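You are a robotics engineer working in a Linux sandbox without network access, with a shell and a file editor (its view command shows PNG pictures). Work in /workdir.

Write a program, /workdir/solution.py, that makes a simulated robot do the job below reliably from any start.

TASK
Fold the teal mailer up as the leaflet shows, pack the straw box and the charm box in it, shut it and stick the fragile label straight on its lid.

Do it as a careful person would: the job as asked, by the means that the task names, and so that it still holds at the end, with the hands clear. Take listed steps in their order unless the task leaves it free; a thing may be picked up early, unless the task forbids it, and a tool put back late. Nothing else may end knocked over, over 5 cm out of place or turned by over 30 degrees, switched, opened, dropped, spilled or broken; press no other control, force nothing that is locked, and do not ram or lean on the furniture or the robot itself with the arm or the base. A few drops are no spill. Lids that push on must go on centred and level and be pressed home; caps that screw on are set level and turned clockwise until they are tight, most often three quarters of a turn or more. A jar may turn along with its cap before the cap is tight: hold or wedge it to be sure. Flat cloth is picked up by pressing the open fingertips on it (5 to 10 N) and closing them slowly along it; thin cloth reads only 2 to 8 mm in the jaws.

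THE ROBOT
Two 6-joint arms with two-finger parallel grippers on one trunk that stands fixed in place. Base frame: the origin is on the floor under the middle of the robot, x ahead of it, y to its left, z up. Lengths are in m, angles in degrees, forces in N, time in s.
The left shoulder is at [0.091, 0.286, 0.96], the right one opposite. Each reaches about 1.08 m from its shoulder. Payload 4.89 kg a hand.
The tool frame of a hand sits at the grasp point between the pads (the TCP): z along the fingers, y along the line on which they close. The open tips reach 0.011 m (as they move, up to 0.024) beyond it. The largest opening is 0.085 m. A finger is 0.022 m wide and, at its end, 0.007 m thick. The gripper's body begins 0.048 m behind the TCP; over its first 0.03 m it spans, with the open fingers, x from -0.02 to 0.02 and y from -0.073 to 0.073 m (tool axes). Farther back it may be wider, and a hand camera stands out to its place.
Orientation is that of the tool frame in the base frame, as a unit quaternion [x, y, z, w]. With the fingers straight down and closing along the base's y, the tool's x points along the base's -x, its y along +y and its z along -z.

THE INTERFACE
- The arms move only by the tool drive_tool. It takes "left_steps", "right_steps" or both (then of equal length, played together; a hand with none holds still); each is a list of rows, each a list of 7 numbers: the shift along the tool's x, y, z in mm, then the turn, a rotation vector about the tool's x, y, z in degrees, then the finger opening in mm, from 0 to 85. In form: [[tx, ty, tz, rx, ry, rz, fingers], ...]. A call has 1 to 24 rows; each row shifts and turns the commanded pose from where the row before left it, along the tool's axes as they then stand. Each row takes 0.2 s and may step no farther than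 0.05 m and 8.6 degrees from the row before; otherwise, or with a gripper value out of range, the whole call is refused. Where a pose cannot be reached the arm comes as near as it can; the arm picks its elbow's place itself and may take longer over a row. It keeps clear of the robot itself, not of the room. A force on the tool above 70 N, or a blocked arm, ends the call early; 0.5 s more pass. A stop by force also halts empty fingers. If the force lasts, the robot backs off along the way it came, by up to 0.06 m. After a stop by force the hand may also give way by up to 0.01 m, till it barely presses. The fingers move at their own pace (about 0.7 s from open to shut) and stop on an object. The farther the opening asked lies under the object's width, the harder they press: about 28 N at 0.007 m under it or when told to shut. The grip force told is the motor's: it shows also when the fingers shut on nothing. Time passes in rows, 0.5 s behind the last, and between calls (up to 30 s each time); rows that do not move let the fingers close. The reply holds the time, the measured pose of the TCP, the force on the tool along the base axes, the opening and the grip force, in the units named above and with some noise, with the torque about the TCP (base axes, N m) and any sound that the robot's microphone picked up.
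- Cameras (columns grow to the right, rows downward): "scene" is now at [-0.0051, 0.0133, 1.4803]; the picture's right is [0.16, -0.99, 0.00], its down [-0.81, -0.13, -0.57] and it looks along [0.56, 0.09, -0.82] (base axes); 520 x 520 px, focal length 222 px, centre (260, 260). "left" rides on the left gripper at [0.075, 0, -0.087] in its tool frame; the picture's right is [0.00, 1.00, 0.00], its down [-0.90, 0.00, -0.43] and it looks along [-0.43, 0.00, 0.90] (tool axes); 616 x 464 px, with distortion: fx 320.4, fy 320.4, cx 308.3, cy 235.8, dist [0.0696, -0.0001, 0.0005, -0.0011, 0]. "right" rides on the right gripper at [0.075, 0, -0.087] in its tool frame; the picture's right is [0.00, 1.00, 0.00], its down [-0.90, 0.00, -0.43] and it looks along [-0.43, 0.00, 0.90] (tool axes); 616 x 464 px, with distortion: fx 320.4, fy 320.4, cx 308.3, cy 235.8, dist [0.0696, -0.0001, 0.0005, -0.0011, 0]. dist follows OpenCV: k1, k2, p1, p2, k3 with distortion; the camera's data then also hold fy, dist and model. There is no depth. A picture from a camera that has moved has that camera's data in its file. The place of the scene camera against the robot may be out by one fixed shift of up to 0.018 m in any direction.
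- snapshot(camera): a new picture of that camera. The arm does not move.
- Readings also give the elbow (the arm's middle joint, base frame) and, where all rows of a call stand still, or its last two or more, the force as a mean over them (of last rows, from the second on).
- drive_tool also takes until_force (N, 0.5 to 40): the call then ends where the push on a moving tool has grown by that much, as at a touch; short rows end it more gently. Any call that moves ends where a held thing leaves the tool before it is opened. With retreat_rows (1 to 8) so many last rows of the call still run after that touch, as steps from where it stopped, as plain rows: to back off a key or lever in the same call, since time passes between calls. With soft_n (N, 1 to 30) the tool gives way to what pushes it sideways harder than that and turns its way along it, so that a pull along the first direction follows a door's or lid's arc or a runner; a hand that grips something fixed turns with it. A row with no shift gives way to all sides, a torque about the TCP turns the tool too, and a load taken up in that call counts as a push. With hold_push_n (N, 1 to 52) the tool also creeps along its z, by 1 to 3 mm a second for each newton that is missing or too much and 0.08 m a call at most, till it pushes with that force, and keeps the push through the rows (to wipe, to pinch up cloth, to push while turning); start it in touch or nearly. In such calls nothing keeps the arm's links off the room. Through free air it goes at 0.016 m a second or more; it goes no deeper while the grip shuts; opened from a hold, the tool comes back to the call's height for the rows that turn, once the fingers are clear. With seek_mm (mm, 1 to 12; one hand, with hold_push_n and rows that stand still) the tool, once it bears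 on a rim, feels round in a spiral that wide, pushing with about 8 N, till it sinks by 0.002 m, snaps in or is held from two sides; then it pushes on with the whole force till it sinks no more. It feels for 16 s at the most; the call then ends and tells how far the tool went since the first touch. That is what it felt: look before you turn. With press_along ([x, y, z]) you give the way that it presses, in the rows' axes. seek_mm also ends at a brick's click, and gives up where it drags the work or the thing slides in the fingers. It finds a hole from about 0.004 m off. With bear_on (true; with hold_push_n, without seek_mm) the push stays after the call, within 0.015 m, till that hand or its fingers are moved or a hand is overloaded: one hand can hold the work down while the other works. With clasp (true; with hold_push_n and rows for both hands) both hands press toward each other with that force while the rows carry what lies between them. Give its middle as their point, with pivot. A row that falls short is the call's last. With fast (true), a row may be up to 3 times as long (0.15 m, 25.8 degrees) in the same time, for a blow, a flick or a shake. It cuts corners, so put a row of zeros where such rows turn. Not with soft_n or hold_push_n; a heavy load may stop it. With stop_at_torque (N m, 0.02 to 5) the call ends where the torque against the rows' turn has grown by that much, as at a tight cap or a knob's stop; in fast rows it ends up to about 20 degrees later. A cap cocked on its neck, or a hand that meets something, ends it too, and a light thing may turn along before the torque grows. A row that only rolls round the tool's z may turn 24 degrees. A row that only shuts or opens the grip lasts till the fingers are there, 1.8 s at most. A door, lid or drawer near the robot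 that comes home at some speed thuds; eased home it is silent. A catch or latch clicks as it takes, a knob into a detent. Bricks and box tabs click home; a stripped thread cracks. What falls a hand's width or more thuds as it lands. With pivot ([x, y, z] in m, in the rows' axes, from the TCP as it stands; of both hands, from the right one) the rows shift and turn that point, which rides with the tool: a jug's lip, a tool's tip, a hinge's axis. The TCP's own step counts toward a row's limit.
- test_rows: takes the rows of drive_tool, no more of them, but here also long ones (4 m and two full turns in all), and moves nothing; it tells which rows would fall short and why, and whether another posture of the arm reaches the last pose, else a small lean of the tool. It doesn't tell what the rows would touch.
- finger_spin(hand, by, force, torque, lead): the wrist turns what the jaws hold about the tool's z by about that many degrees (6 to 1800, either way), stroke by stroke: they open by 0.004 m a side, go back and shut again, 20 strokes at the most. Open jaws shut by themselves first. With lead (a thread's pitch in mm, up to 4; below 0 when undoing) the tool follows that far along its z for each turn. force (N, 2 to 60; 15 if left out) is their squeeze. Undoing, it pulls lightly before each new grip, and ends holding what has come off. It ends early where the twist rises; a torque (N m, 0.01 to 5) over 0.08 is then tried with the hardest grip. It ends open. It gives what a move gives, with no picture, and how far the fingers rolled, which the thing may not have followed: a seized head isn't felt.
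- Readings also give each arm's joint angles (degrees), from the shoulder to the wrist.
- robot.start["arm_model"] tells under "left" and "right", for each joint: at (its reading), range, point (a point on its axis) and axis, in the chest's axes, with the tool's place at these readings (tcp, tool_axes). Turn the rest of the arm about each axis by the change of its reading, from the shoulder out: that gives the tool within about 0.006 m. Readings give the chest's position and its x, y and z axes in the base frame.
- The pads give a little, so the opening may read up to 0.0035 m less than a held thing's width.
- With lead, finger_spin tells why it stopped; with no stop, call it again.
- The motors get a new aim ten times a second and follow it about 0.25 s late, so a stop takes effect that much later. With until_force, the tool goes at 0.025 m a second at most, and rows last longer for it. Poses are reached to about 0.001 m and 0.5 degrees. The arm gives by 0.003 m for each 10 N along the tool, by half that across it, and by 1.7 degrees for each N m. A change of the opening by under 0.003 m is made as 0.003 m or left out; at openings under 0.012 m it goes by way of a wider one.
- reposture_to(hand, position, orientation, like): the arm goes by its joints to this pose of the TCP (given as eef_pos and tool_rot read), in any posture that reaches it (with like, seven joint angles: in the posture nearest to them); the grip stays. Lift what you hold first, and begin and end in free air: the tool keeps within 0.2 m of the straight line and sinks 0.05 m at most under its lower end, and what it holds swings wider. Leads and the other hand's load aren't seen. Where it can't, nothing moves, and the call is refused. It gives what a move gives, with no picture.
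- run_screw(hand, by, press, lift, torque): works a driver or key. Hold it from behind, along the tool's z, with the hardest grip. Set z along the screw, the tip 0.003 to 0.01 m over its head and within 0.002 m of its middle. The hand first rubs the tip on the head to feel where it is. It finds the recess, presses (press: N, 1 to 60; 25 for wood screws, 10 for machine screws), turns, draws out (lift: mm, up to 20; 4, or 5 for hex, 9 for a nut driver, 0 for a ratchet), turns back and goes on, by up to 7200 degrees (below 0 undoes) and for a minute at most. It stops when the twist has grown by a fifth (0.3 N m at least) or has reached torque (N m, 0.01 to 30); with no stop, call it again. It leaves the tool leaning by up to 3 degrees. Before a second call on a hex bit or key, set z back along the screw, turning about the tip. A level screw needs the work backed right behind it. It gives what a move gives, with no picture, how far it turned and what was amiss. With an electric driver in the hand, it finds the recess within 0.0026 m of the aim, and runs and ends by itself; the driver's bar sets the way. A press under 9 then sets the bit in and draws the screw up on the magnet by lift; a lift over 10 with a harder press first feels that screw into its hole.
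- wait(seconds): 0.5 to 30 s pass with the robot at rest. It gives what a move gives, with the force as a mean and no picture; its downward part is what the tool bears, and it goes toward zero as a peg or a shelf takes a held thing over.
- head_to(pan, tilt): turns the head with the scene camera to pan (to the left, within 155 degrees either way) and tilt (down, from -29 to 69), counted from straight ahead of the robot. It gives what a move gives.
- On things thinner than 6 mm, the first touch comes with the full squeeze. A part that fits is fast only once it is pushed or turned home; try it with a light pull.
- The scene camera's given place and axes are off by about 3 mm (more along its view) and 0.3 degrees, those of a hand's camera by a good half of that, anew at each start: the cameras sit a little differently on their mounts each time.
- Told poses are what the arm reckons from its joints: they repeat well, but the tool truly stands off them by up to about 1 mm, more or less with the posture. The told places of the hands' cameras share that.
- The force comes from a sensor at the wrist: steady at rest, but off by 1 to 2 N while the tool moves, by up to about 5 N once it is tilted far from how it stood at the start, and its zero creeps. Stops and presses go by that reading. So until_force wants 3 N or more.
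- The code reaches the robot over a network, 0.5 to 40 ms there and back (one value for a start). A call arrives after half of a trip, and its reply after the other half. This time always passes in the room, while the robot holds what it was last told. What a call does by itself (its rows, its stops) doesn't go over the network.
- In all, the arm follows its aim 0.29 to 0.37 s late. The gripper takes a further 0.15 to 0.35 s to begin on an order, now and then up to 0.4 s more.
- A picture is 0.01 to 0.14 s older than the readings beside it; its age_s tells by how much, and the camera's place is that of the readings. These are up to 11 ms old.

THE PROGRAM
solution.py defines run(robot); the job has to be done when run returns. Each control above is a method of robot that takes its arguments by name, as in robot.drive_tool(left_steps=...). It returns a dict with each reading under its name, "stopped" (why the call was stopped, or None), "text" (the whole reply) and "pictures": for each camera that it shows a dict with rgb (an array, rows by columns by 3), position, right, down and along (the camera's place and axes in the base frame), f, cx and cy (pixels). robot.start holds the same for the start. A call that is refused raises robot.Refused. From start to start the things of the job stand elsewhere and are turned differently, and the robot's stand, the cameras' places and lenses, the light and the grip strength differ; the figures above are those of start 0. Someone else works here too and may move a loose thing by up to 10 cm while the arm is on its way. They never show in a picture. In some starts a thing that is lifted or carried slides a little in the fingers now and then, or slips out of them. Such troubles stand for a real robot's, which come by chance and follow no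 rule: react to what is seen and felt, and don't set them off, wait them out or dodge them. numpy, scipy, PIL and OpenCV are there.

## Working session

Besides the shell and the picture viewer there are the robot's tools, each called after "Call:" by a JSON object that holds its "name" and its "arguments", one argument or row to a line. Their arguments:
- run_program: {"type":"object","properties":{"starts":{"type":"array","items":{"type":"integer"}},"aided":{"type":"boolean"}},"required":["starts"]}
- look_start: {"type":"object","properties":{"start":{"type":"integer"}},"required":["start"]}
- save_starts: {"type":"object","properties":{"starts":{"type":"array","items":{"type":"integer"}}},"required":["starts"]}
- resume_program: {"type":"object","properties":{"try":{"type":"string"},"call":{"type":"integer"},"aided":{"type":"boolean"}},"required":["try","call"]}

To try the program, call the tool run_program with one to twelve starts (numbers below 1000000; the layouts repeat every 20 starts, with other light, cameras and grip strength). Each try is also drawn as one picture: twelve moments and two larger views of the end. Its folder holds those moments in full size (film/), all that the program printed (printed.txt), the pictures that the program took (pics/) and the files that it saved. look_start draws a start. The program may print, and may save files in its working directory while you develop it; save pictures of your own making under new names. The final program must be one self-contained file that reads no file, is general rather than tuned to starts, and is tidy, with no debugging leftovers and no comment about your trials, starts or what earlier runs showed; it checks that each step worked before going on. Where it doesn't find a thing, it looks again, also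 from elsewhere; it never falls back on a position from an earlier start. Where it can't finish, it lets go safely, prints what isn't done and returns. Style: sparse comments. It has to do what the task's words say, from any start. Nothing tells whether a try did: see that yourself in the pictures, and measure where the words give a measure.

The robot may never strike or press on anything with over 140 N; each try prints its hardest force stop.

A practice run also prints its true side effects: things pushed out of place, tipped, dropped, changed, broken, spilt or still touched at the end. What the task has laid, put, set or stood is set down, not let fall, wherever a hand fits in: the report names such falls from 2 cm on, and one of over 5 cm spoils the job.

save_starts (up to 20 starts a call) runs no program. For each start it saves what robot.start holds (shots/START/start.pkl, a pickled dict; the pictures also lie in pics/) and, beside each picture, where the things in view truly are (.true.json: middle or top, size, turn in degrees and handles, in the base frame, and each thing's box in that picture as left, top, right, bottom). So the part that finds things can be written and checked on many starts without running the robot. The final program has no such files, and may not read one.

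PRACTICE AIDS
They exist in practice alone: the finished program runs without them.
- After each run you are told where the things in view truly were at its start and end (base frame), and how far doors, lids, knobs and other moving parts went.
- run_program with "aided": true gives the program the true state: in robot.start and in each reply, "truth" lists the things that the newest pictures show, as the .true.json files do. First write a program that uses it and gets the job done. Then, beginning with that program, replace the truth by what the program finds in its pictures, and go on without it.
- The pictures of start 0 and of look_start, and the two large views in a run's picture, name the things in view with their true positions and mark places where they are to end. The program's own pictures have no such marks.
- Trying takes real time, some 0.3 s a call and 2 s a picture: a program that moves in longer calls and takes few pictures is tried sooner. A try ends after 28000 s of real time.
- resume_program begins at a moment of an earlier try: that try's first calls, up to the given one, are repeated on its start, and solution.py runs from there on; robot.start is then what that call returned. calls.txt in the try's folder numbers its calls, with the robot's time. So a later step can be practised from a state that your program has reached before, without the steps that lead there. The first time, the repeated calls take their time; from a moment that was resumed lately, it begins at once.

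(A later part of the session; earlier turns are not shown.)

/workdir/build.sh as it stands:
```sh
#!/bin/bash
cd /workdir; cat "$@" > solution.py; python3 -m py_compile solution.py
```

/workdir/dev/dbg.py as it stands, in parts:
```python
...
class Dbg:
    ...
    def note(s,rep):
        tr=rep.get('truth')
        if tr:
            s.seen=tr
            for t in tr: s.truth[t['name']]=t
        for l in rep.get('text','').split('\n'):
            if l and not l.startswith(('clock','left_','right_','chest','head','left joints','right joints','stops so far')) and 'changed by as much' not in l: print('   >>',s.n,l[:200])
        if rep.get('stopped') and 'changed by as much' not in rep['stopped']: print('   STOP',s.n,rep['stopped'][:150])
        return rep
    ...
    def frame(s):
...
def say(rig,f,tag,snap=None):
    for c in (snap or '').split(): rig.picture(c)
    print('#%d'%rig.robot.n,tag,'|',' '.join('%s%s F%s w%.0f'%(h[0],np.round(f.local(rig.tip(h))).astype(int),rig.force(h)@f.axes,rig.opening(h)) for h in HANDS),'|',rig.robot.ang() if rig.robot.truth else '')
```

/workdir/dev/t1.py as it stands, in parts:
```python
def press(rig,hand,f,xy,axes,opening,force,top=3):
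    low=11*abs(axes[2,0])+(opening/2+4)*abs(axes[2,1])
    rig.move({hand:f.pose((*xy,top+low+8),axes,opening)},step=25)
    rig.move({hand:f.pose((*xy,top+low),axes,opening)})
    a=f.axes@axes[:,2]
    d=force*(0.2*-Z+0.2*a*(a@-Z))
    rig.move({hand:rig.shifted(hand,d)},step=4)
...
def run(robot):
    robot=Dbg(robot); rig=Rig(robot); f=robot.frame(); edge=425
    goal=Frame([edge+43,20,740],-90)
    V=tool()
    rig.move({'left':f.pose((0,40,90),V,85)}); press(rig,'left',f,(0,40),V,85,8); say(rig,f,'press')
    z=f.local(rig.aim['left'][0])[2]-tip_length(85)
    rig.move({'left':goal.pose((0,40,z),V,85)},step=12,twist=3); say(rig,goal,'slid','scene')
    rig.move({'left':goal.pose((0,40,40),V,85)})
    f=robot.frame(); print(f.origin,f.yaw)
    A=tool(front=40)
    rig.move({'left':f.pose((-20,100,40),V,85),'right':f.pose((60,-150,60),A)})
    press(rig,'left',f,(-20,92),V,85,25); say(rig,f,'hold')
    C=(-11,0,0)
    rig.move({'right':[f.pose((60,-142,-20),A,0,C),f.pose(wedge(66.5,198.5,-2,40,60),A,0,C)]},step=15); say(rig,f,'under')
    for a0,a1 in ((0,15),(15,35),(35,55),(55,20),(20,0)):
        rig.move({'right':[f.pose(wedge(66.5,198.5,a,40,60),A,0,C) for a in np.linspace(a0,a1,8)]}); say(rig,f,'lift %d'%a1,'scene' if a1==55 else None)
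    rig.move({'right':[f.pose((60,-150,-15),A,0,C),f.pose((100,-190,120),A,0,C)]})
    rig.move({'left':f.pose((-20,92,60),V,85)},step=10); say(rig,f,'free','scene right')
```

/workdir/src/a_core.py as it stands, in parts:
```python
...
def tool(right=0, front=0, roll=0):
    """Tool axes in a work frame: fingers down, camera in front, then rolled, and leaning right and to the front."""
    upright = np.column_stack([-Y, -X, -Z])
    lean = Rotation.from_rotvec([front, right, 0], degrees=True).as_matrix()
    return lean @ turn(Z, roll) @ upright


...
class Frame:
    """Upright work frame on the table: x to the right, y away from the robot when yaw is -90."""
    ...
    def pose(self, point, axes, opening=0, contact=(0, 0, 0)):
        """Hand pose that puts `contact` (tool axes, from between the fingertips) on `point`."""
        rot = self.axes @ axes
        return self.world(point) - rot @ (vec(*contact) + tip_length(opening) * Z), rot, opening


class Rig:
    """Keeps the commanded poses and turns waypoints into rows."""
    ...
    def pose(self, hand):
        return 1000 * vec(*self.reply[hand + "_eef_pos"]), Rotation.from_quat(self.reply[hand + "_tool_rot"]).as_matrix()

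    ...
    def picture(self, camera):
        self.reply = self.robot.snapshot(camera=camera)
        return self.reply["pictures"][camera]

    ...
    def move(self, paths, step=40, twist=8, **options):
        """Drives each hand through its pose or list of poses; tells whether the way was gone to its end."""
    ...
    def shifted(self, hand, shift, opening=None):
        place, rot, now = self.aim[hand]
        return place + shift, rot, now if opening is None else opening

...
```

View /workdir/start0/pics/000_scene.png

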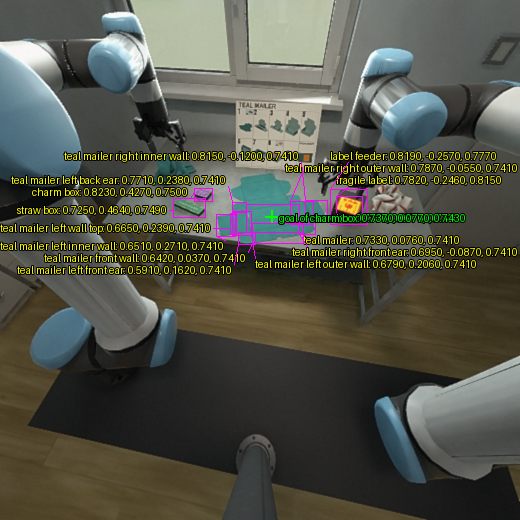

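```bash
cd /workdir && cat tools/geo.py tools/ortho.py tools/mont.py tools/sum.py && python3 tools/sum.py && python3 -c "
import json
d=json.load(open('shots/10/pics/000_scene.true.json'))
for t in (d if isinstance(d,list) else d.get('things',d)): print(t)
"; ls shots/10/pics; cat runs/010_start10/printed.txt
```

```text
import numpy as np, json, cv2
def cam(path):
    c=json.load(open(path))
    for k in ['position','right','down','along']: c[k]=np.array(c[k])
    return c
def ray(c,u,v):
    K=np.array([[c['f'],0,c['cx']],[0,c.get('fy',c['f']),c['cy']],[0,0,1]])
    p=cv2.undistortPoints(np.array([[[u,v]]],float),K,np.array(c.get('dist',[0]*5),float))[0,0]
    return p[0]*c['right']+p[1]*c['down']+c['along']
def hit(c,u,v,z):
    d=ray(c,u,v); return c['position']+d*(z-c['position'][2])/d[2]
def proj(c,P):
    P=np.atleast_2d(P)-c['position']
    Q=np.stack([P@c['right'],P@c['down'],P@c['along']],1)
    K=np.array([[c['f'],0,c['cx']],[0,c.get('fy',c['f']),c['cy']],[0,0,1]])
    return cv2.projectPoints(Q,np.zeros(3),np.zeros(3),K,np.array(c.get('dist',[0]*5),float))[0][:,0]
import sys; sys.path.insert(0,'tools')
from geo import *
from PIL import Image
def ortho(f,o,ex,ey,xr,yr,res):
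    c=cam(f.replace('.png','.json')); im=np.array(Image.open(f).convert('RGB'))
    xs=np.arange(xr[0],xr[1],res); ys=np.arange(yr[1],yr[0],-res)
    X,Y=np.meshgrid(xs,ys); P=o+X.reshape(-1,1)*ex+Y.reshape(-1,1)*ey
    Q=P-c['position']; z=Q@c['along']; a=Q@c['right']/z; b=Q@c['down']/z
    k1,k2,p1,p2,k3=c.get('dist',[0]*5); r2=a*a+b*b; g=1+k1*r2+k2*r2*r2
    u=(a*g+2*p1*a*b+p2*(r2+2*a*a))*c['f']+c['cx']; v=(b*g+p1*(r2+2*b*b)+2*p2*a*b)*c.get('fy',c['f'])+c['cy']
    u[z<0]=-10
    return cv2.remap(im,u.reshape(X.shape).astype('f4'),v.reshape(X.shape).astype('f4'),cv2.INTER_CUBIC)
def grid(im,xr,yr,res,step=0.02):
    im=im.copy(); ov=im.copy()
    for x in np.arange(np.ceil(xr[0]/step)*step,xr[1],step):
        u=int(round((x-xr[0])/res)); cv2.line(ov,(u,0),(u,im.shape[0]),(255,255,0),1); cv2.putText(im,'%d'%round(x*1000),(u+1,10),0,0.35,(255,0,0),1)
    for y in np.arange(np.ceil(yr[0]/step)*step,yr[1],step):
        v=int(round((yr[1]-y)/res)); cv2.line(ov,(0,v),(im.shape[1],v),(255,255,0),1); cv2.putText(im,'%d'%round(y*1000),(0,v-1),0,0.35,(255,0,0),1)
    return cv2.addWeighted(im,0.8,ov,0.2,0)
import sys,glob
from PIL import Image, ImageDraw
# usage: mont.py out cols scale files...   (hand pictures are turned upright when ROT=1)
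import os
out,cols,sc=sys.argv[1],int(sys.argv[2]),float(sys.argv[3]); fs=sys.argv[4:]
ims=[]
for f in fs:
    m=Image.open(f).convert('RGB')
    if os.environ.get('ROT') and 'scene' not in f: m=m.rotate(180)
    if 'scene' in f and os.environ.get('CROP'): m=m.crop(tuple(map(int,os.environ['CROP'].split(',')))).resize((616,464),Image.BICUBIC)
    m=m.resize((int(m.width*sc),int(m.height*sc)),Image.BICUBIC)
    ImageDraw.Draw(m).text((3,3),os.path.basename(f),fill=(255,255,0)); ims.append(m)
w=max(m.width for m in ims); h=max(m.height for m in ims)
W=Image.new('RGB',(w*cols,h*((len(ims)+cols-1)//cols)))
for i,m in enumerate(ims): W.paste(m,((i%cols)*w,(i//cols)*h))
W.save(out)
import json,glob
for s in range(20):
    T={}
    for c in ['scene','left','right']:
        for t in json.load(open(f'shots/{s}/pics/000_{c}.true.json'))['things']: T[t['name']]=t
    print('==',s)
    for n,t in T.items():
        if 'size' in t: print('  ',n,t.get('centre',t.get('top')),t['size'],t['yaw'])
    print('   ',[n.replace('teal mailer ','') for n,t in T.items() if 'size' not in t])
== 0
   teal mailer [0.733, 0.076, 0.741] [0.216, 0.133, 0.003] -67.0
   straw box [0.725, 0.464, 0.749] [0.15, 0.045, 0.018] -110.0
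   teal mailer inside [0.737, 0.077, 0.743] [0.172, 0.106] -67.0
   charm box [0.823, 0.427, 0.75] [0.07, 0.05, 0.02] -103.0
   fragile label [0.782, -0.246, 0.815] [0.09, 0.09, 0.0] -106.0
   label feeder [0.819, -0.257, 0.777] [0.12, 0.118, 0.075] -106.0
    ['right front ear', 'left inner wall', 'front wall', 'left wall top', 'left outer wall', 'left back ear', 'right outer wall', 'right wall top', 'right inner wall', 'left front ear']
== 1
   teal mailer [0.563, 0.028, 0.741] [0.216, 0.133, 0.003] -76.0
   straw box [0.581, 0.426, 0.749] [0.15, 0.045, 0.018] -95.0
   teal mailer inside [0.566, 0.029, 0.743] [0.172, 0.106] -76.0
   charm box [0.663, 0.394, 0.75] [0.07, 0.05, 0.02] -95.0
   fragile label [0.637, -0.301, 0.815] [0.09, 0.09, 0.0] -88.0
   label feeder [0.674, -0.3, 0.777] [0.12, 0.118, 0.075] -88.0
    ['right front ear', 'right outer wall', 'right wall top', 'right inner wall', 'right back ear', 'front wall', 'left inner wall', 'left wall top', 'back wall', 'left outer wall']
== 2
   teal mailer [0.711, 0.032, 0.741] [0.216, 0.133, 0.003] -53.0
   straw box [0.717, 0.426, 0.749] [0.15, 0.045, 0.018] -75.0
   teal mailer inside [0.714, 0.035, 0.743] [0.172, 0.106] -53.0
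   charm box [0.816, 0.376, 0.75] [0.07, 0.05, 0.02] -94.0
   fragile label [0.786, -0.31, 0.815] [0.09, 0.09, 0.0] -91.0
   label feeder [0.824, -0.311, 0.777] [0.12, 0.118, 0.075] -91.0
    ['right front ear', 'left inner wall', 'right outer wall', 'front wall', 'right wall top', 'right inner wall', 'left wall top', 'left back ear', 'left outer wall', 'left lid wing']
== 3
   teal mailer [0.591, 0.001, 0.741] [0.216, 0.133, 0.003] -119.0
   straw box [0.566, 0.287, 0.749] [0.15, 0.045, 0.018] -103.0
   teal mailer inside [0.594, -0.001, 0.743] [0.172, 0.106] -119.0
   charm box [0.653, 0.298, 0.75] [0.07, 0.05, 0.02] -100.0
   fragile label [0.638, -0.398, 0.815] [0.09, 0.09, 0.0] -97.0
    ['right outer wall', 'right wall top', 'right inner wall', 'right back ear', 'right front ear', 'back wall', 'right lid wing', 'front wall', 'left inner wall', 'left front ear', 'left wall top']
== 4
   teal mailer [0.634, 0.023, 0.741] [0.216, 0.133, 0.003] -63.0
   straw box [0.635, 0.314, 0.749] [0.15, 0.045, 0.018] -94.0
   teal mailer inside [0.637, 0.025, 0.743] [0.172, 0.106] -63.0
   charm box [0.715, 0.318, 0.75] [0.07, 0.05, 0.02] -95.0
   fragile label [0.678, -0.409, 0.815] [0.09, 0.09, 0.0] -104.0
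    ['right front ear', 'left inner wall', 'left wall top', 'front wall', 'left outer wall', 'left back ear', 'right outer wall', 'right wall top', 'right inner wall', 'left front ear', 'left lid wing']
== 5
   teal mailer [0.706, 0.031, 0.741] [0.216, 0.133, 0.003] -64.0
   straw box [0.68, 0.402, 0.749] [0.15, 0.045, 0.018] -81.0
   teal mailer inside [0.71, 0.033, 0.743] [0.172, 0.106] -64.0
   charm box [0.793, 0.376, 0.75] [0.07, 0.05, 0.02] -118.0
   fragile label [0.747, -0.333, 0.815] [0.09, 0.09, 0.0] -86.0
   label feeder [0.785, -0.33, 0.777] [0.12, 0.118, 0.075] -86.0
    ['front wall', 'right front ear', 'left inner wall', 'left front ear', 'right outer wall', 'left wall top', 'right wall top', 'right inner wall', 'left outer wall', 'left back ear']
== 6
   teal mailer [0.547, -0.01, 0.741] [0.216, 0.133, 0.003] -60.0
   straw box [0.523, 0.354, 0.749] [0.15, 0.045, 0.018] -92.0
   teal mailer inside [0.55, -0.008, 0.743] [0.172, 0.106] -60.0
   charm box [0.628, 0.352, 0.75] [0.07, 0.05, 0.02] -81.0
   fragile label [0.578, -0.358, 0.815] [0.09, 0.09, 0.0] -76.0
   label feeder [0.615, -0.349, 0.777] [0.12, 0.118, 0.075] -76.0
    ['right inner wall', 'right wall top', 'right outer wall', 'right back ear', 'left inner wall', 'right front ear', 'left back ear', 'left wall top', 'left outer wall', 'left lid wing']
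== 7
   teal mailer [0.768, -0.139, 0.741] [0.216, 0.133, 0.003] -23.0
   straw box [0.66, 0.31, 0.749] [0.15, 0.045, 0.018] -90.0
   teal mailer inside [0.77, -0.135, 0.743] [0.172, 0.106] -23.0
   charm box [0.77, 0.29, 0.75] [0.07, 0.05, 0.02] -90.0
   fragile label [0.722, -0.41, 0.815] [0.09, 0.09, 0.0] -90.0
   label feeder [0.76, -0.41, 0.777] [0.12, 0.118, 0.075] -90.0
    ['teal t-shirt', 'left lid wing', 'left front ear', 'front wall', 'tuck flap', 'left outer wall', 'lid', 'left back ear', 'left wall top', 'left inner wall']
== 8
   teal mailer [0.696, -0.021, 0.741] [0.216, 0.133, 0.003] -52.0
   straw box [0.665, 0.379, 0.749] [0.15, 0.045, 0.018] -69.0
   teal mailer inside [0.699, -0.018, 0.743] [0.172, 0.106] -52.0
   charm box [0.787, 0.348, 0.75] [0.07, 0.05, 0.02] -104.0
   fragile label [0.724, -0.361, 0.815] [0.09, 0.09, 0.0] -66.0
   label feeder [0.759, -0.346, 0.777] [0.12, 0.118, 0.075] -66.0
    ['front wall', 'right front ear', 'left front ear', 'right outer wall', 'right wall top', 'left outer wall', 'right inner wall', 'teal t-shirt', 'left lid wing', 'back wall']
== 9
   teal mailer [0.671, 0.025, 0.741] [0.216, 0.133, 0.003] -83.0
   straw box [0.688, 0.37, 0.749] [0.15, 0.045, 0.018] -77.0
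   teal mailer inside [0.675, 0.026, 0.743] [0.172, 0.106] -83.0
   charm box [0.789, 0.32, 0.75] [0.07, 0.05, 0.02] -86.0
   fragile label [0.742, -0.39, 0.815] [0.09, 0.09, 0.0] -83.0
   label feeder [0.78, -0.386, 0.777] [0.12, 0.118, 0.075] -83.0
    ['right inner wall', 'right wall top', 'right front ear', 'left inner wall', 'right outer wall', 'left wall top', 'left front ear', 'left outer wall', 'right back ear', 'left back ear']
== 10
   teal mailer [0.615, 0.034, 0.741] [0.216, 0.133, 0.003] -86.0
   straw box [0.575, 0.396, 0.749] [0.15, 0.045, 0.018] -69.0
   teal mailer inside [0.619, 0.034, 0.743] [0.172, 0.106] -86.0
   charm box [0.681, 0.387, 0.75] [0.07, 0.05, 0.02] -96.0
   fragile label [0.612, -0.296, 0.815] [0.09, 0.09, 0.0] -103.0
   label feeder [0.649, -0.305, 0.777] [0.12, 0.118, 0.075] -103.0
    ['right front ear', 'right wall top', 'right outer wall', 'right inner wall', 'front wall', 'right back ear', 'left front ear', 'left inner wall', 'left wall top', 'left outer wall']
== 11
   teal mailer [0.559, -0.088, 0.741] [0.216, 0.133, 0.003] -92.0
   straw box [0.583, 0.241, 0.749] [0.15, 0.045, 0.018] -104.0
   teal mailer inside [0.563, -0.089, 0.743] [0.172, 0.106] -92.0
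   charm box [0.674, 0.22, 0.75] [0.07, 0.05, 0.02] -96.0
   fragile label [0.596, -0.451, 0.815] [0.09, 0.09, 0.0] -75.0
   label feeder [0.632, -0.441, 0.777] [0.12, 0.118, 0.075] -75.0
    ['right inner wall', 'right wall top', 'right back ear', 'right outer wall', 'left inner wall', 'left wall top', 'left outer wall', 'right lid wing', 'left front ear', 'right front ear']
== 12
   teal mailer [0.573, -0.019, 0.741] [0.216, 0.133, 0.003] -99.0
   straw box [0.635, 0.299, 0.749] [0.15, 0.045, 0.018] -102.0
   teal mailer inside [0.577, -0.019, 0.743] [0.172, 0.106] -99.0
   charm box [0.74, 0.297, 0.75] [0.07, 0.05, 0.02] -88.0
   fragile label [0.673, -0.436, 0.815] [0.09, 0.09, 0.0] -77.0
    ['right outer wall', 'right wall top', 'right inner wall', 'right front ear', 'right back ear', 'left inner wall', 'left wall top', 'front wall', 'back wall', 'left outer wall', 'left front ear']
== 13
   teal mailer [0.644, -0.022, 0.741] [0.216, 0.133, 0.003] -159.0
   straw box [0.623, 0.331, 0.749] [0.15, 0.045, 0.018] -102.0
   teal mailer inside [0.646, -0.026, 0.743] [0.172, 0.106] -159.0
   charm box [0.733, 0.28, 0.75] [0.07, 0.05, 0.02] -75.0
   fragile label [0.693, -0.417, 0.815] [0.09, 0.09, 0.0] -81.0
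   label feeder [0.73, -0.411, 0.777] [0.12, 0.118, 0.075] -81.0
    ['right back ear', 'right lid wing', 'back wall', 'right outer wall', 'right wall top', 'lid', 'right inner wall', 'tuck flap', 'right front ear', 'front wall']
== 14
   teal mailer [0.705, -0.138, 0.741] [0.216, 0.133, 0.003] -112.0
   straw box [0.66, 0.268, 0.749] [0.15, 0.045, 0.018] -96.0
   teal mailer inside [0.709, -0.14, 0.743] [0.172, 0.106] -112.0
   charm box [0.789, 0.211, 0.75] [0.07, 0.05, 0.02] -66.0
   fragile label [0.695, -0.46, 0.815] [0.09, 0.09, 0.0] -101.0
   label feeder [0.732, -0.468, 0.777] [0.12, 0.118, 0.075] -101.0
    ['left front ear', 'right inner wall', 'right wall top', 'right outer wall', 'right front ear', 'right back ear', 'front wall', 'left inner wall', 'left wall top', 'left outer wall']
== 15
   teal mailer [0.664, -0.01, 0.741] [0.216, 0.133, 0.003] -97.0
   straw box [0.663, 0.371, 0.749] [0.15, 0.045, 0.018] -106.0
   teal mailer inside [0.668, -0.01, 0.743] [0.172, 0.106] -97.0
   charm box [0.761, 0.339, 0.75] [0.07, 0.05, 0.02] -115.0
   fragile label [0.707, -0.349, 0.815] [0.09, 0.09, 0.0] -88.0
   label feeder [0.745, -0.348, 0.777] [0.12, 0.118, 0.075] -88.0
    ['left inner wall', 'left front ear', 'left wall top', 'right inner wall', 'left outer wall', 'right wall top', 'right outer wall', 'right front ear', 'right back ear', 'left back ear']
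== 16
   teal mailer [0.697, -0.058, 0.741] [0.216, 0.133, 0.003] -110.0
   straw box [0.688, 0.284, 0.749] [0.15, 0.045, 0.018] -93.0
   teal mailer inside [0.7, -0.059, 0.743] [0.172, 0.106] -110.0
   charm box [0.76, 0.261, 0.75] [0.07, 0.05, 0.02] -96.0
   fragile label [0.714, -0.431, 0.815] [0.09, 0.09, 0.0] -93.0
    ['left front ear', 'left inner wall', 'left wall top', 'right front ear', 'left outer wall', 'right wall top', 'right inner wall', 'right outer wall', 'front wall', 'teal t-shirt', 'right back ear']
== 17
   teal mailer [0.769, -0.003, 0.741] [0.216, 0.133, 0.003] -23.0
   straw box [0.727, 0.433, 0.749] [0.15, 0.045, 0.018] -87.0
   teal mailer inside [0.771, 0.0, 0.743] [0.172, 0.106] -23.0
   charm box [0.849, 0.391, 0.75] [0.07, 0.05, 0.02] -115.0
   fragile label [0.756, -0.328, 0.815] [0.09, 0.09, 0.0] -83.0
   label feeder [0.793, -0.324, 0.777] [0.12, 0.118, 0.075] -83.0
    ['left lid wing', 'left front ear', 'left back ear', 'left inner wall', 'front wall', 'left wall top', 'left outer wall', 'lid', 'right front ear', 'tuck flap']
== 18
   teal mailer [0.67, -0.127, 0.741] [0.216, 0.133, 0.003] -109.0
   straw box [0.665, 0.253, 0.749] [0.15, 0.045, 0.018] -73.0
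   teal mailer inside [0.673, -0.128, 0.743] [0.172, 0.106] -109.0
   charm box [0.771, 0.263, 0.75] [0.07, 0.05, 0.02] -84.0
   fragile label [0.726, -0.495, 0.815] [0.09, 0.09, 0.0] -64.0
   label feeder [0.76, -0.478, 0.777] [0.12, 0.118, 0.075] -64.0
    ['right inner wall', 'right wall top', 'right back ear', 'right outer wall', 'left inner wall', 'right lid wing', 'left wall top', 'left front ear', 'right front ear', 'teal t-shirt']
== 19
   teal mailer [0.719, -0.037, 0.741] [0.216, 0.133, 0.003] -127.0
   straw box [0.637, 0.347, 0.749] [0.15, 0.045, 0.018] -74.0
   teal mailer inside [0.723, -0.039, 0.743] [0.172, 0.106] -127.0
   charm box [0.744, 0.37, 0.75] [0.07, 0.05, 0.02] -95.0
   fragile label [0.692, -0.36, 0.815] [0.09, 0.09, 0.0] -106.0
   label feeder [0.728, -0.37, 0.777] [0.12, 0.118, 0.075] -106.0
    ['left front ear', 'right wall top', 'right outer wall', 'right inner wall', 'right back ear', 'left inner wall', 'right front ear', 'left wall top', 'left outer wall', 'teal t-shirt']
{'name': 'teal mailer', 'centre': [0.615, 0.034, 0.741], 'size': [0.216, 0.133, 0.003], 'yaw': -86.0, 'tilt': 0, 'foot_top_z': [0.74, 0.743], 'box': [241, 232, 297, 259]}
{'name': 'straw box', 'centre': [0.575, 0.396, 0.749], 'size': [0.15, 0.045, 0.018], 'yaw': -69.0, 'tilt': 0, 'foot_top_z': [0.74, 0.758], 'box': [159, 235, 199, 253]}
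{'name': 'teal mailer inside', 'top': [0.619, 0.034, 0.743], 'size': [0.172, 0.106], 'yaw': -86.0}
{'name': 'charm box', 'centre': [0.681, 0.387, 0.75], 'size': [0.07, 0.05, 0.02], 'yaw': -96.0, 'tilt': 0, 'foot_top_z': [0.74, 0.76], 'box': [178, 219, 199, 232]}
{'name': 'fragile label', 'centre': [0.612, -0.296, 0.815], 'size': [0.09, 0.09, 0.0], 'yaw': -103.0, 'tilt': 0, 'foot_top_z': [0.814, 0.816], 'box': [344, 229, 371, 252]}
{'name': 'teal mailer right front ear', 'centre': [0.528, -0.108, 0.741], 'handles': [[0.534, -0.132, 0.741]], 'moves': 'turns', 'axis': [-1.0, -0.08, 0.0], 'pivot': [0.524, -0.078, 0.741], 'now': -0.0, 'shut_open': [90.0, 0.0], 'box': [296, 259, 313, 272]}
{'name': 'teal mailer right wall top', 'centre': [0.629, -0.142, 0.741], 'moves': 'turns', 'axis': [-1.0, -0.08, 0.0], 'pivot': [0.628, -0.139, 0.741], 'now': 0.0, 'shut_open': [90.0, 0.0], 'box': [310, 234, 315, 259]}
{'name': 'teal mailer right outer wall', 'centre': [0.626, -0.107, 0.741], 'moves': 'turns', 'axis': [-1.0, -0.08, 0.0], 'pivot': [0.623, -0.074, 0.741], 'now': 0.0, 'shut_open': [90.0, 0.0], 'box': [295, 233, 314, 259]}
{'name': 'teal mailer right inner wall', 'centre': [0.631, -0.178, 0.741], 'handles': [[0.633, -0.202, 0.741]], 'moves': 'turns', 'axis': [-1.0, -0.08, 0.0], 'pivot': [0.629, -0.146, 0.741], 'now': 0.0, 'shut_open': [90.0, 0.0], 'box': [312, 234, 332, 259]}
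{'name': 'label feeder', 'centre': [0.649, -0.305, 0.777], 'size': [0.12, 0.118, 0.075], 'yaw': -103.0, 'tilt': 0, 'foot_top_z': [0.74, 0.815], 'box': [336, 220, 376, 258]}
{'name': 'teal mailer front wall', 'centre': [0.517, 0.026, 0.741], 'moves': 'turns', 'axis': [-0.08, 1.0, 0.0], 'pivot': [0.549, 0.029, 0.741], 'now': 0.0, 'shut_open': [90.0, 0.0], 'box': [241, 257, 297, 273]}
{'name': 'teal mailer right back ear', 'centre': [0.723, -0.093, 0.741], 'handles': [[0.721, -0.118, 0.741]], 'moves': 'turns', 'axis': [-1.0, -0.08, 0.0], 'pivot': [0.723, -0.063, 0.741], 'now': 0.0, 'shut_open': [90.0, 0.0], 'box': [293, 223, 309, 233]}
{'name': 'teal mailer left front ear', 'centre': [0.507, 0.161, 0.741], 'handles': [[0.509, 0.186, 0.741]], 'moves': 'turns', 'axis': [1.0, 0.08, 0.0], 'pivot': [0.508, 0.131, 0.741], 'now': -0.0, 'shut_open': [90.0, 0.0], 'box': [225, 257, 242, 271]}
{'name': 'teal mailer left inner wall', 'centre': [0.599, 0.246, 0.741], 'handles': [[0.597, 0.27, 0.741]], 'moves': 'turns', 'axis': [1.0, 0.08, 0.0], 'pivot': [0.601, 0.214, 0.741], 'now': 0.0, 'shut_open': [90.0, 0.0], 'box': [207, 232, 227, 256]}
{'name': 'teal mailer left wall top', 'centre': [0.602, 0.21, 0.741], 'moves': 'turns', 'axis': [1.0, 0.08, 0.0], 'pivot': [0.602, 0.207, 0.741], 'now': 0.0, 'shut_open': [90.0, 0.0], 'box': [223, 232, 228, 256]}
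{'name': 'teal mailer left outer wall', 'centre': [0.604, 0.175, 0.741], 'moves': 'turns', 'axis': [1.0, 0.08, 0.0], 'pivot': [0.607, 0.142, 0.741], 'now': 0.0, 'shut_open': [90.0, 0.0], 'box': [224, 231, 244, 258]}
000_left.json
000_left.png
000_left.true.json
000_right.json
000_right.png
000_right.true.json
000_scene.json
000_scene.png
000_scene.true.json
#4 press | l[-1 41  1] F[ 0.3 -0.1  3.8] w85 r[166 -84 257] F[-0.2 -0.2  0. ] w85 | [615, 34, 741] -86 t0 
   >> 6 taken
Traceback (most recent call last):
  File "solution.py", line 204, in run
    rig.move({'left':goal.pose((0,40,z),V,85)},step=12,twist=3); say(rig,goal,'slid','scene')
                                                                 ~~~^^^^^^^^^^^^^^^^^^^^^^^^^
  File "solution.py", line 185, in say
    print('#%d'%rig.robot.n,tag,'|',' '.join('%s%s F%s w%.0f'%(h[0],np.round(f.local(rig.tip(h))).astype(int),rig.force(h)@f.axes,rig.opening(h)) for h in HANDS),'|',rig.robot.ang() if rig.robot.truth else '')
                                    ~~~~~~~~^^^^^^^^^^^^^^^^^^^^^^^^^^^^^^^^^^^^^^^^^^^^^^^^^^^^^^^^^^^^^^^^^^^^^^^^^^^^^^^^^^^^^^^^^^^^^^^^^^^^^^^^^^^^^^^^^^^^^
  File "solution.py", line 185, in <genexpr>
    print('#%d'%rig.robot.n,tag,'|',' '.join('%s%s F%s w%.0f'%(h[0],np.round(f.local(rig.tip(h))).astype(int),rig.force(h)@f.axes,rig.opening(h)) for h in HANDS),'|',rig.robot.ang() if rig.robot.truth else '')
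                                                                                     ~~~~~~~^^^
  File "solution.py", line 93, in tip
    place, rot = self.pose(hand)
                 ~~~~~~~~~^^^^^^
  File "solution.py", line 84, in pose
    return 1000 * vec(*self.reply[hand + "_eef_pos"]), Rotation.from_quat(self.reply[hand + "_tool_rot"]).as_matrix()
                       ~~~~~~~~~~^^^^^^^^^^^^^^^^^^^
KeyError: 'left_eef_pos'
```

View /workdir/view/b.png

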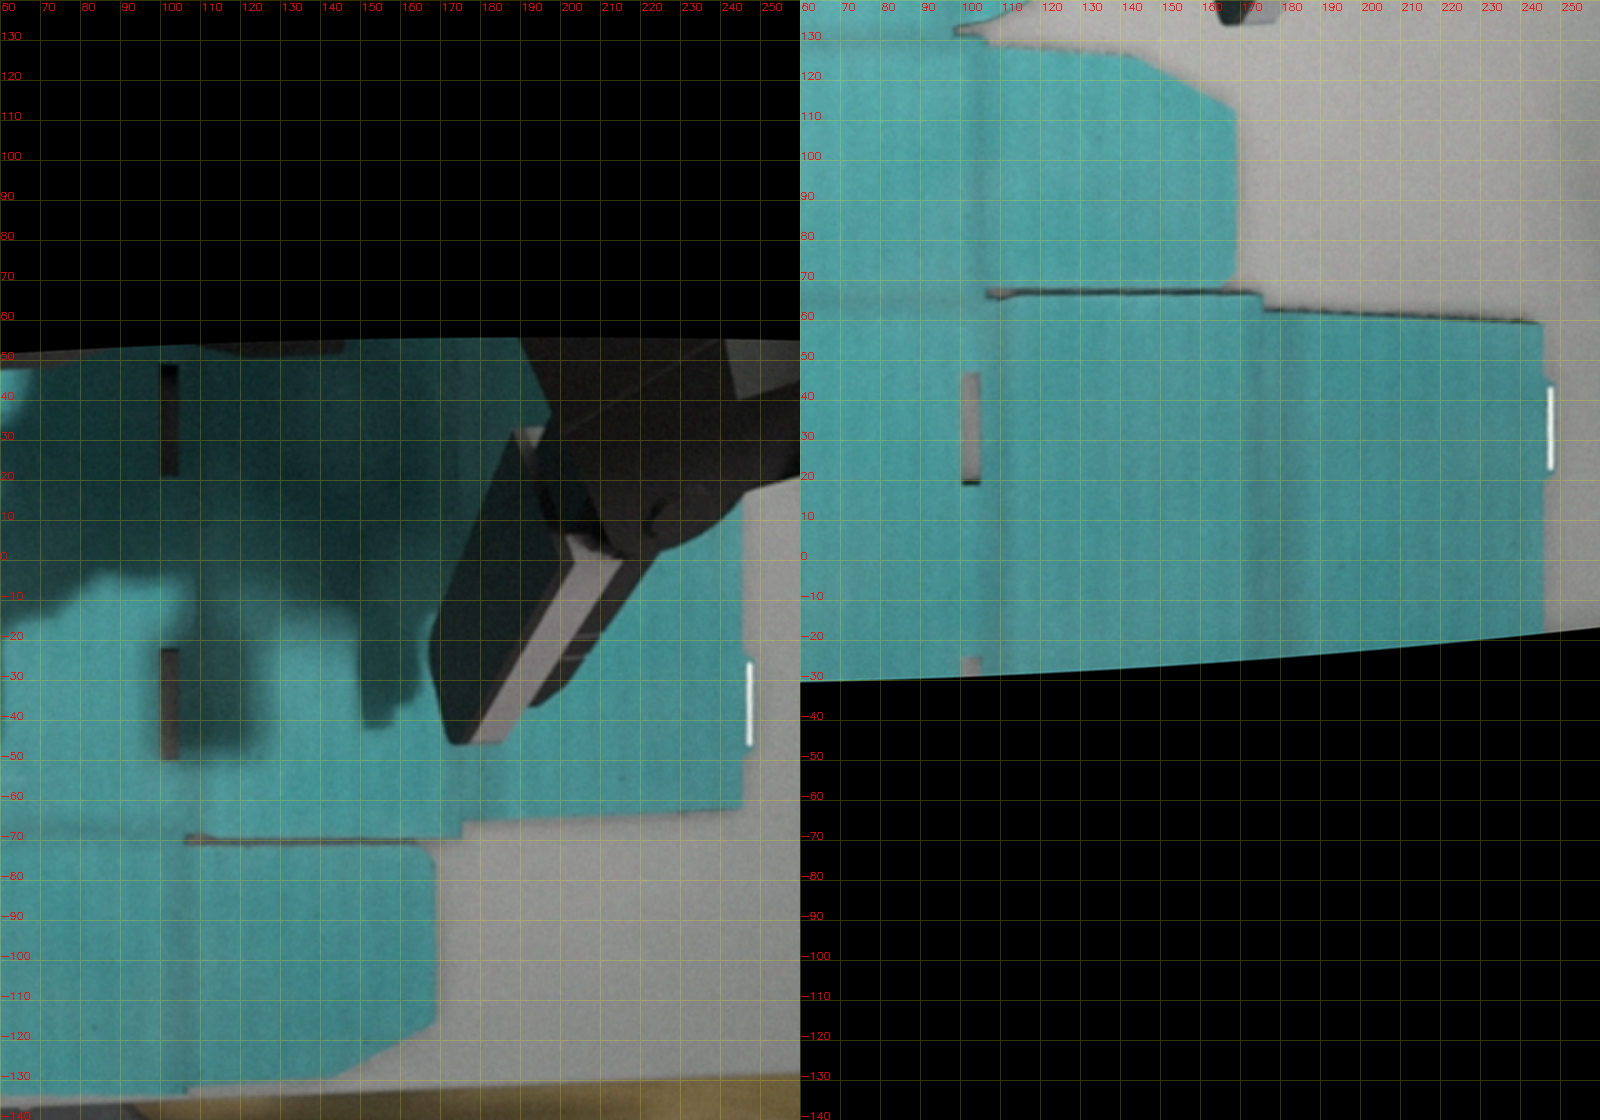

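```bash
cd /workdir && python3 - <<'E'
s=open('src/a_core.py').read()
s=s.replace('''        self.reply = self.robot.snapshot(camera=camera)
        return self.reply["pictures"][camera]''','''        return self.robot.snapshot(camera=camera)["pictures"][camera]''')
open('src/a_core.py','w').write(s)
s=open('dev/dbg.py').read()
s=s.replace("('clock',","('taken','clock',")
open('dev/dbg.py','w').write(s)
s=open('dev/t1.py').read()
s=s.replace("press(rig,'left',f,(0,40),V,85,8); say","press(rig,'left',f,(0,40),V,85,14); say")
s=s.replace("step=12,twist=3); say(rig,goal,'slid'","step=12,twist=3,hold_push_n=12); say(rig,goal,'slid'")
open('dev/t1.py','w').write(s)
E
./build.sh src/a_core.py dev/dbg.py dev/t1.py
```

```text
(no output)
```

Call:
{"name": "run_program", "arguments": {
  "starts": [10],
  "aided": true
}}

```text
start 10: the program ran to its end; ended at 35 s after 22 calls; force stops 0; side effects: none; picture: runs/011_start10/film.png
truly, at the start (base frame, m): teal mailer middle [0.615, 0.034, 0.741], turned -86.0 degrees; straw box middle [0.575, 0.396, 0.749], turned -69.0 degrees; teal mailer inside top [0.619, 0.034, 0.743], turned -86.0 degrees; charm box middle [0.681, 0.387, 0.75], turned -96.0 degrees; fragile label middle [0.612, -0.296, 0.815], turned -103.0 degrees; teal mailer right front ear middle [0.528, -0.108, 0.741], turned to -0.0 degrees (shut 90.0, open 0.0); teal mailer right wall top middle [0.629, -0.142, 0.741], turned to 0.0 degrees (shut 90.0, open 0.0); teal mailer right outer wall middle [0.626, -0.107, 0.741], turned to 0.0 degrees (shut 90.0, open 0.0); teal mailer right inner wall middle [0.631, -0.178, 0.741], turned to 0.0 degrees (shut 90.0, open 0.0); label feeder middle [0.649, -0.305, 0.777], turned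 -103.0 degrees; teal mailer front wall middle [0.517, 0.026, 0.741], turned to 0.0 degrees (shut 90.0, open 0.0); teal mailer right back ear middle [0.723, -0.093, 0.741], turned to 0.0 degrees (shut 90.0, open 0.0); teal mailer left front ear middle [0.507, 0.161, 0.741], turned to -0.0 degrees (shut 90.0, open 0.0); teal mailer left inner wall middle [0.599, 0.246, 0.741], turned to 0.0 degrees (shut 90.0, open 0.0); teal mailer left wall top middle [0.602, 0.21, 0.741], turned to 0.0 degrees (shut 90.0, open 0.0); teal mailer left outer wall middle [0.604, 0.175, 0.741], turned to 0.0 degrees (shut 90.0, open 0.0)
truly, at the end (base frame, m): teal mailer middle [0.5, 0.02, 0.763], turned -87.0 degrees; straw box middle [0.575, 0.396, 0.749], turned -69.0 degrees; teal mailer inside top [0.505, 0.02, 0.763], turned -87.0 degrees; charm box middle [0.681, 0.387, 0.75], turned -96.0 degrees; fragile label middle [0.612, -0.296, 0.815], turned -103.0 degrees; teal mailer back wall middle [0.596, 0.025, 0.742], turned to 18.0 degrees (shut 90.0, open 0.0); teal mailer lid middle [0.693, 0.031, 0.742], turned to 0.3 degrees (shut 90.0, open 0.0); teal mailer left back ear middle [0.587, 0.16, 0.742], turned to 0.4 degrees (shut 90.0, open 0.0); teal mailer right front ear middle [0.416, -0.12, 0.794], turned to 0.0 degrees (shut 90.0, open 0.0); teal mailer left outer wall middle [0.493, 0.161, 0.763], turned to 1.0 degrees (shut 90.0, open 0.0); teal mailer left lid wing middle [0.688, 0.152, 0.742], turned to 0.1 degrees (shut 90.0, open 0.0); teal mailer right back ear middle [0.602, -0.109, 0.742], turned to 0.1 degrees (shut 90.0, open 0.0); teal mailer front wall middle [0.407, 0.015, 0.794], turned to 1.3 degrees (shut 90.0, open 0.0); teal mailer left wall top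 middle [0.491, 0.196, 0.764], turned to -0.1 degrees (shut 90.0, open 0.0); teal mailer right outer wall middle [0.508, -0.121, 0.763], turned to 1.0 degrees (shut 90.0, open 0.0); teal mailer right lid wing middle [0.701, -0.09, 0.742], turned to 0.0 degrees (shut 90.0, open 0.0)
truly, parts that move: teal mailer right front ear turns from 90 (shut) to 0 (open) degrees: -0 at the start, -0 to 0.1 on the way, 0 at the end; teal mailer right wall top turns from 90 (shut) to 0 (open) degrees: 0 at the start, 0 to 0 on the way, -0 at the end; teal mailer right outer wall turns from 90 (shut) to 0 (open) degrees: 0 at the start, 0 to 2.2 on the way, 1 at the end; teal mailer right inner wall turns from 90 (shut) to 0 (open) degrees: 0 at the start, 0 to 0 on the way, 0 at the end; teal mailer front wall turns from 90 (shut) to 0 (open) degrees: 0 at the start, 0 to 4.8 on the way, 1.3 at the end; teal mailer right back ear turns from 90 (shut) to 0 (open) degrees: 0 at the start, 0 to 0.1 on the way, 0.1 at the end; teal mailer left front ear turns from 90 (shut) to 0 (open) degrees: -0 at the start, -0 to 0.3 on the way, 0.3 at the end; teal mailer left inner wall turns from 90 (shut) to 0 (open) degrees: 0 at the start, 0 to 0 on the way, 0 at the end
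#4 press | l[-1 41  1] F[-0.9 -1.6  7.5] w86 r[166 -84 258] F[-0.2 -0.1 -0.1] w85 | [615, 34, 741] -86 t0 
#6 slid | l[ 0 43 -1] F[-0.6  4.1  9.6] w88 r[158  75 257] F[-0.1  0.  -0.3] w85 | [496, 20, 741] -87 t0 
   >> 7 stopped in row 2 (left hand): the held thing left the tool; the commanded pose is now the measured one
   STOP 7 stopped in row 2 (left hand): the held thing left the tool; the commanded pose is now the measured one
[496.  20. 740.] -86.76539923761393
#11 hold | l[-20  91   1] F[-3.2 -4.4 22.4] w86 r[  60 -150   60] F[-1.3  0.7  4.6] w0 | [496, 20, 741] -87 t0 
#12 under | l[-20  91   1] F[-2.9 -4.8 22.7] w86 r[  60 -125  -31] F[-1.6 -0.1  4.5] w0 | [496, 20, 741] -87 t0 
#13 lift 15 | l[-19  92   1] F[-2.8 -3.5 22.3] w86 r[  60 -123   31] F[-1.3 -0.4  2.3] w0 | [498, 20, 757] -87 t13 bw=13 fw=4 low=1 row=1
#14 lift 35 | l[-19  92   1] F[-2.6 -1.9 22.2] w86 r[ 59 -97  96] F[-1.5 -1.2  3.2] w0 | [508, 20, 778] -87 t33 bw=33 fw=5 low=2 row=1
#16 lift 55 | l[-19  93   1] F[-2.  -0.9 22.2] w86 r[ 60 -50 145] F[-1.4 -1.1  4. ] w0 | [524, 21, 795] -87 t53 bw=53 fw=5 low=2 row=1
#17 lift 20 | l[-19  93   1] F[-1.5 -1.4 21.9] w86 r[  60 -119   49] F[-0.8  0.4  5.1] w0 | [501, 20, 763] -87 t19 bw=19 fw=1 low=2 row=2
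#18 lift 0 | l[-19  93   1] F[-2.2 -1.3 21.4] w86 r[  60 -126  -24] F[-1.4  0.5  4.6] w0 | [500, 20, 762] -87 t18 bw=18 fw=1 low=2 row=2
#22 free | l[-19  91  60] F[0.5 0.8 1.2] w85 r[ 100 -199  112] F[-1.9 -0.1  3.8] w0 | [500, 20, 763] -87 t18 bw=18 fw=1 low=1 row=1
```

```bash
cd /workdir && cat > dev/t2.py <<'E'
def press(rig,hands,f,xys,axes,opening,force,top=3):
    rig.move({h:f.pose((*xy,top+30),axes,opening) for h,xy in zip(hands,xys)})
    rig.move({h:f.pose((*xy,top+3),axes,opening) for h,xy in zip(hands,xys)},step=12)
    rig.move({h:[rig.aim[h]]*1 for h in hands})
    rig.move({h:f.pose((*xy,top-force*0.4),axes,opening) for h,xy in zip(hands,xys)},step=3)
def run(robot):
    robot=Dbg(robot); rig=Rig(robot); f=robot.frame()
    V=tool()
    def lift(hs):
        for i in range(2):
            if rig.move({h:rig.shifted(h,30*Z) for h in hs}): break
    for hs,xs,op,N,d,dy,step in ((['left'],[0],60,20,-60,0,12),(['left'],[0],60,20,60,0,4),(['left'],[0],0,10,-60,0,12),(['left','right'],[-200,200],30,10,60,0,12),(['left','right'],[-200,200],30,10,0,-10,12),(['left','right'],[-200,200],30,20,0,10,12),(['left','right'],[-200,200],30,5,-60,0,12)):
        f=robot.frame(); xys=[(x,0) for x in xs]
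        press(rig,hs,f,xys,V,op,N); say(rig,f,'press %s %d'%(hs,N))
        g=Frame(f.origin+[d,0,0],f.yaw+dy)
        for k in (0.5,1):
            g=Frame(f.origin+[d*k,0,0],f.yaw+dy*k)
            rig.move({h:g.pose((*xy,3-0.4*N),V,op) for h,xy in zip(hs,xys)},step=step,twist=3); say(rig,g,'  slid')
            e=robot.frame(); print('     err',e.origin-g.origin,'%.1f'%(e.yaw-g.yaw))
        lift(hs)
E
./build.sh src/a_core.py dev/dbg.py dev/t2.py
```

```text
(no output)
```

Call:
{"name": "run_program", "arguments": {
  "starts": [10],
  "aided": true
}}

```text
start 10: the program ran to its end; ended at 62 s after 51 calls; force stops 0; side effects: none; picture: runs/012_start10/film.png
truly, at the start (base frame, m): teal mailer middle [0.615, 0.034, 0.741], turned -86.0 degrees; straw box middle [0.575, 0.396, 0.749], turned -69.0 degrees; teal mailer inside top [0.619, 0.034, 0.743], turned -86.0 degrees; charm box middle [0.681, 0.387, 0.75], turned -96.0 degrees; fragile label middle [0.612, -0.296, 0.815], turned -103.0 degrees; teal mailer right front ear middle [0.528, -0.108, 0.741], turned to -0.0 degrees (shut 90.0, open 0.0); teal mailer right wall top middle [0.629, -0.142, 0.741], turned to 0.0 degrees (shut 90.0, open 0.0); teal mailer right outer wall middle [0.626, -0.107, 0.741], turned to 0.0 degrees (shut 90.0, open 0.0); teal mailer right inner wall middle [0.631, -0.178, 0.741], turned to 0.0 degrees (shut 90.0, open 0.0); label feeder middle [0.649, -0.305, 0.777], turned -103.0 degrees; teal mailer front wall middle [0.517, 0.026, 0.741], turned to 0.0 degrees (shut 90.0, open 0.0); teal mailer right back ear middle [0.723, -0.093, 0.741], turned to 0.0 degrees (shut 90.0, open 0.0); teal mailer left front ear middle [0.507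, 0.161, 0.741], turned to -0.0 degrees (shut 90.0, open 0.0); teal mailer left inner wall middle [0.599, 0.246, 0.741], turned to 0.0 degrees (shut 90.0, open 0.0); teal mailer left wall top middle [0.602, 0.21, 0.741], turned to 0.0 degrees (shut 90.0, open 0.0); teal mailer left outer wall middle [0.604, 0.175, 0.741], turned to 0.0 degrees (shut 90.0, open 0.0)
truly, at the end (base frame, m): teal mailer middle [0.599, 0.03, 0.742], turned -84.0 degrees; straw box middle [0.575, 0.396, 0.749], turned -69.0 degrees; teal mailer inside top [0.603, 0.03, 0.743], turned -84.0 degrees; charm box middle [0.681, 0.387, 0.75], turned -96.0 degrees; fragile label middle [0.612, -0.296, 0.815], turned -103.0 degrees; teal mailer right inner wall middle [0.621, -0.181, 0.742], turned to 0.0 degrees (shut 90.0, open 0.0); teal mailer right wall top middle [0.617, -0.146, 0.742], turned to -0.0 degrees (shut 90.0, open 0.0); teal mailer left inner wall middle [0.578, 0.241, 0.742], turned to 0.1 degrees (shut 90.0, open 0.0); teal mailer left wall top middle [0.581, 0.206, 0.742], turned to -0.1 degrees (shut 90.0, open 0.0); teal mailer right outer wall middle [0.614, -0.11, 0.742], turned to -0.0 degrees (shut 90.0, open 0.0); teal mailer left outer wall middle [0.585, 0.17, 0.742], turned to -0.0 degrees (shut 90.0, open 0.0); teal mailer left front ear middle [0.488, 0.154, 0.742], turned to 0.0 degrees (shut 90.0, open 0.0); teal mailer right front ear middle [0.516, -0.114, 0.742], turned to 0.2 degrees (shut 90.0, open 0.0); teal mailer right back ear middle [0.71, -0.094, 0.742], turned to 0.0 degrees (shut 90.0, open 0.0); label feeder middle [0.649, -0.305, 0.777], turned -103.0 degrees; teal mailer left back ear middle [0.683, 0.174, 0.742], turned to 0.0 degrees (shut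 90.0, open 0.0)
truly, parts that move: teal mailer right front ear turns from 90 (shut) to 0 (open) degrees: -0 at the start, -0 to 0.2 on the way, 0.2 at the end; teal mailer right wall top turns from 90 (shut) to 0 (open) degrees: 0 at the start, -0.3 to 0 on the way, -0 at the end; teal mailer right outer wall turns from 90 (shut) to 0 (open) degrees: 0 at the start, 0 to 0 on the way, -0 at the end; teal mailer right inner wall turns from 90 (shut) to 0 (open) degrees: 0 at the start, 0 to 0.3 on the way, 0 at the end; teal mailer front wall turns from 90 (shut) to 0 (open) degrees: 0 at the start, 0 to 0.2 on the way, 0.2 at the end; teal mailer right back ear turns from 90 (shut) to 0 (open) degrees: 0 at the start, 0 to 0 on the way, 0 at the end; teal mailer left front ear turns from 90 (shut) to 0 (open) degrees: -0 at the start, -0 to -0 on the way, 0 at the end; teal mailer left inner wall turns from 90 (shut) to 0 (open) degrees: 0 at the start, 0 to 0.3 on the way, 0.1 at the end
5 | [590, 31, 741] -86 t0 
     err [-7.4 -1.   0. ] 0.2
#14   slid | l[ 1 -1 -2] F[-0.6 -3.5  9.4] w63 r[163 -96 258] F[0.4 0.2 0.2] w85 | [613, 31, 741] -86 t0 
     err [-14.6  -1.    0. ] 0.2
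   >> 15 stopped in row 1 (left hand): the held thing left the tool; the commanded pose is now the measured one
   STOP 15 stopped in row 1 (left hand): the held thing left the tool; the commanded pose is now the measured one
#20 press ['left'] 10 | l[0 0 1] F[-0.2 -0.8  7.7] w0 r[163 -82 258] F[0.2 0.2 0. ] w85 | [613, 31, 741] -86 t0 
#21   slid | l[0 2 2] F[-0.2  2.5  6.6] w0 r[165 -52 257] F[ 0.5  0.1 -0.2] w85 | [599, 30, 741] -86 t0 
     err [16.2 -1.   0. ] 0.0
#22   slid | l[0 0 2] F[-0.7  2.6  9. ] w0 r[167 -22 257] F[ 0.4 -0.   0. ] w85 | [584, 30, 741] -86 t0 
     err [31.2 -1.2  0. ] -0.1
#27 press ['left', 'right'] 10 | l[-200    0    2] F[ 0.4 -0.4  7.8] w30 r[200   0   3] F[ 0.9 -2.4  9.6] w30 | [584, 30, 742] -86 t0 
#28   slid | l[-200   -1    2] F[-0.7 -3.7  8.7] w30 r[200  -1   3] F[ 0.6 -4.6 10.4] w30 | [605, 30, 742] -85 t0 
     err [-8.8  0.2  0. ] 0.7
#29   slid | l[-200   -1    2] F[-1.3 -2.4  8.7] w30 r[199   0   2] F[-0.1 -4.9 10.3] w30 | [631, 30, 742] -85 t0 
     err [-13.1   0.2   0. ] 1.4
#34 press ['left', 'right'] 10 | l[-200    0    2] F[-0.7 -1.1  8.1] w30 r[200   0   3] F[ 0.1 -1.9  6.9] w30 | [631, 30, 742] -85 t0 
#35   slid | l[-200   -1    1] F[-0.4 -2.8  9.3] w30 r[200   2   3] F[-0.2  2.   8. ] w30 | [630, 30, 742] -88 t0 
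     err [-1.3 -0.   0. ] 2.1
#36   slid | l[-200   -1    2] F[-0.2 -3.5  8.8] w30 r[200   2   3] F[-0.9  3.2  6.7] w30 | [629, 30, 742] -91 t0 
     err [-2.   0.3  0. ] 3.7
#41 press ['left', 'right'] 20 | l[-200    1    2] F[-0.  -3.3 16.5] w30 r[199   0   2] F[ 0.7 -3.5 16.3] w30 | [629, 30, 742] -91 t0 
#42   slid | l[-200    4    1] F[-0.1  5.4 14.2] w30 r[199  -1   2] F[ 1.  -8.  18.5] w30 | [630, 30, 742] -87 t0 
     err [1.3 0.  0. ] -1.5
#43   slid | l[-199    4    2] F[ 0.5  6.2 12.7] w30 r[199   0   2] F[ 0.3 -7.7 17.6] w31 | [631, 30, 742] -83 t0 
     err [2.3 0.  0. ] -2.3
#48 press ['left', 'right'] 5 | l[-199    1    2] F[ 0.2 -0.4  4. ] w30 r[200   0   3] F[ 0.1 -0.8  3.7] w30 | [631, 30, 742] -83 t0 
#49   slid | l[-200    2    2] F[-0.5  1.   2.8] w30 r[200   1   3] F[1.3 2.1 4.3] w30 | [616, 30, 742] -84 t0 
     err [15.  -0.3  0. ] -0.6
#50   slid | l[-200    2    2] F[-0.   2.9  6.1] w30 r[200   1   3] F[0.1 2.3 4.1] w30 | [600, 30, 742] -84 t0 
     err [29.  -0.3  0. ] -1.1
```

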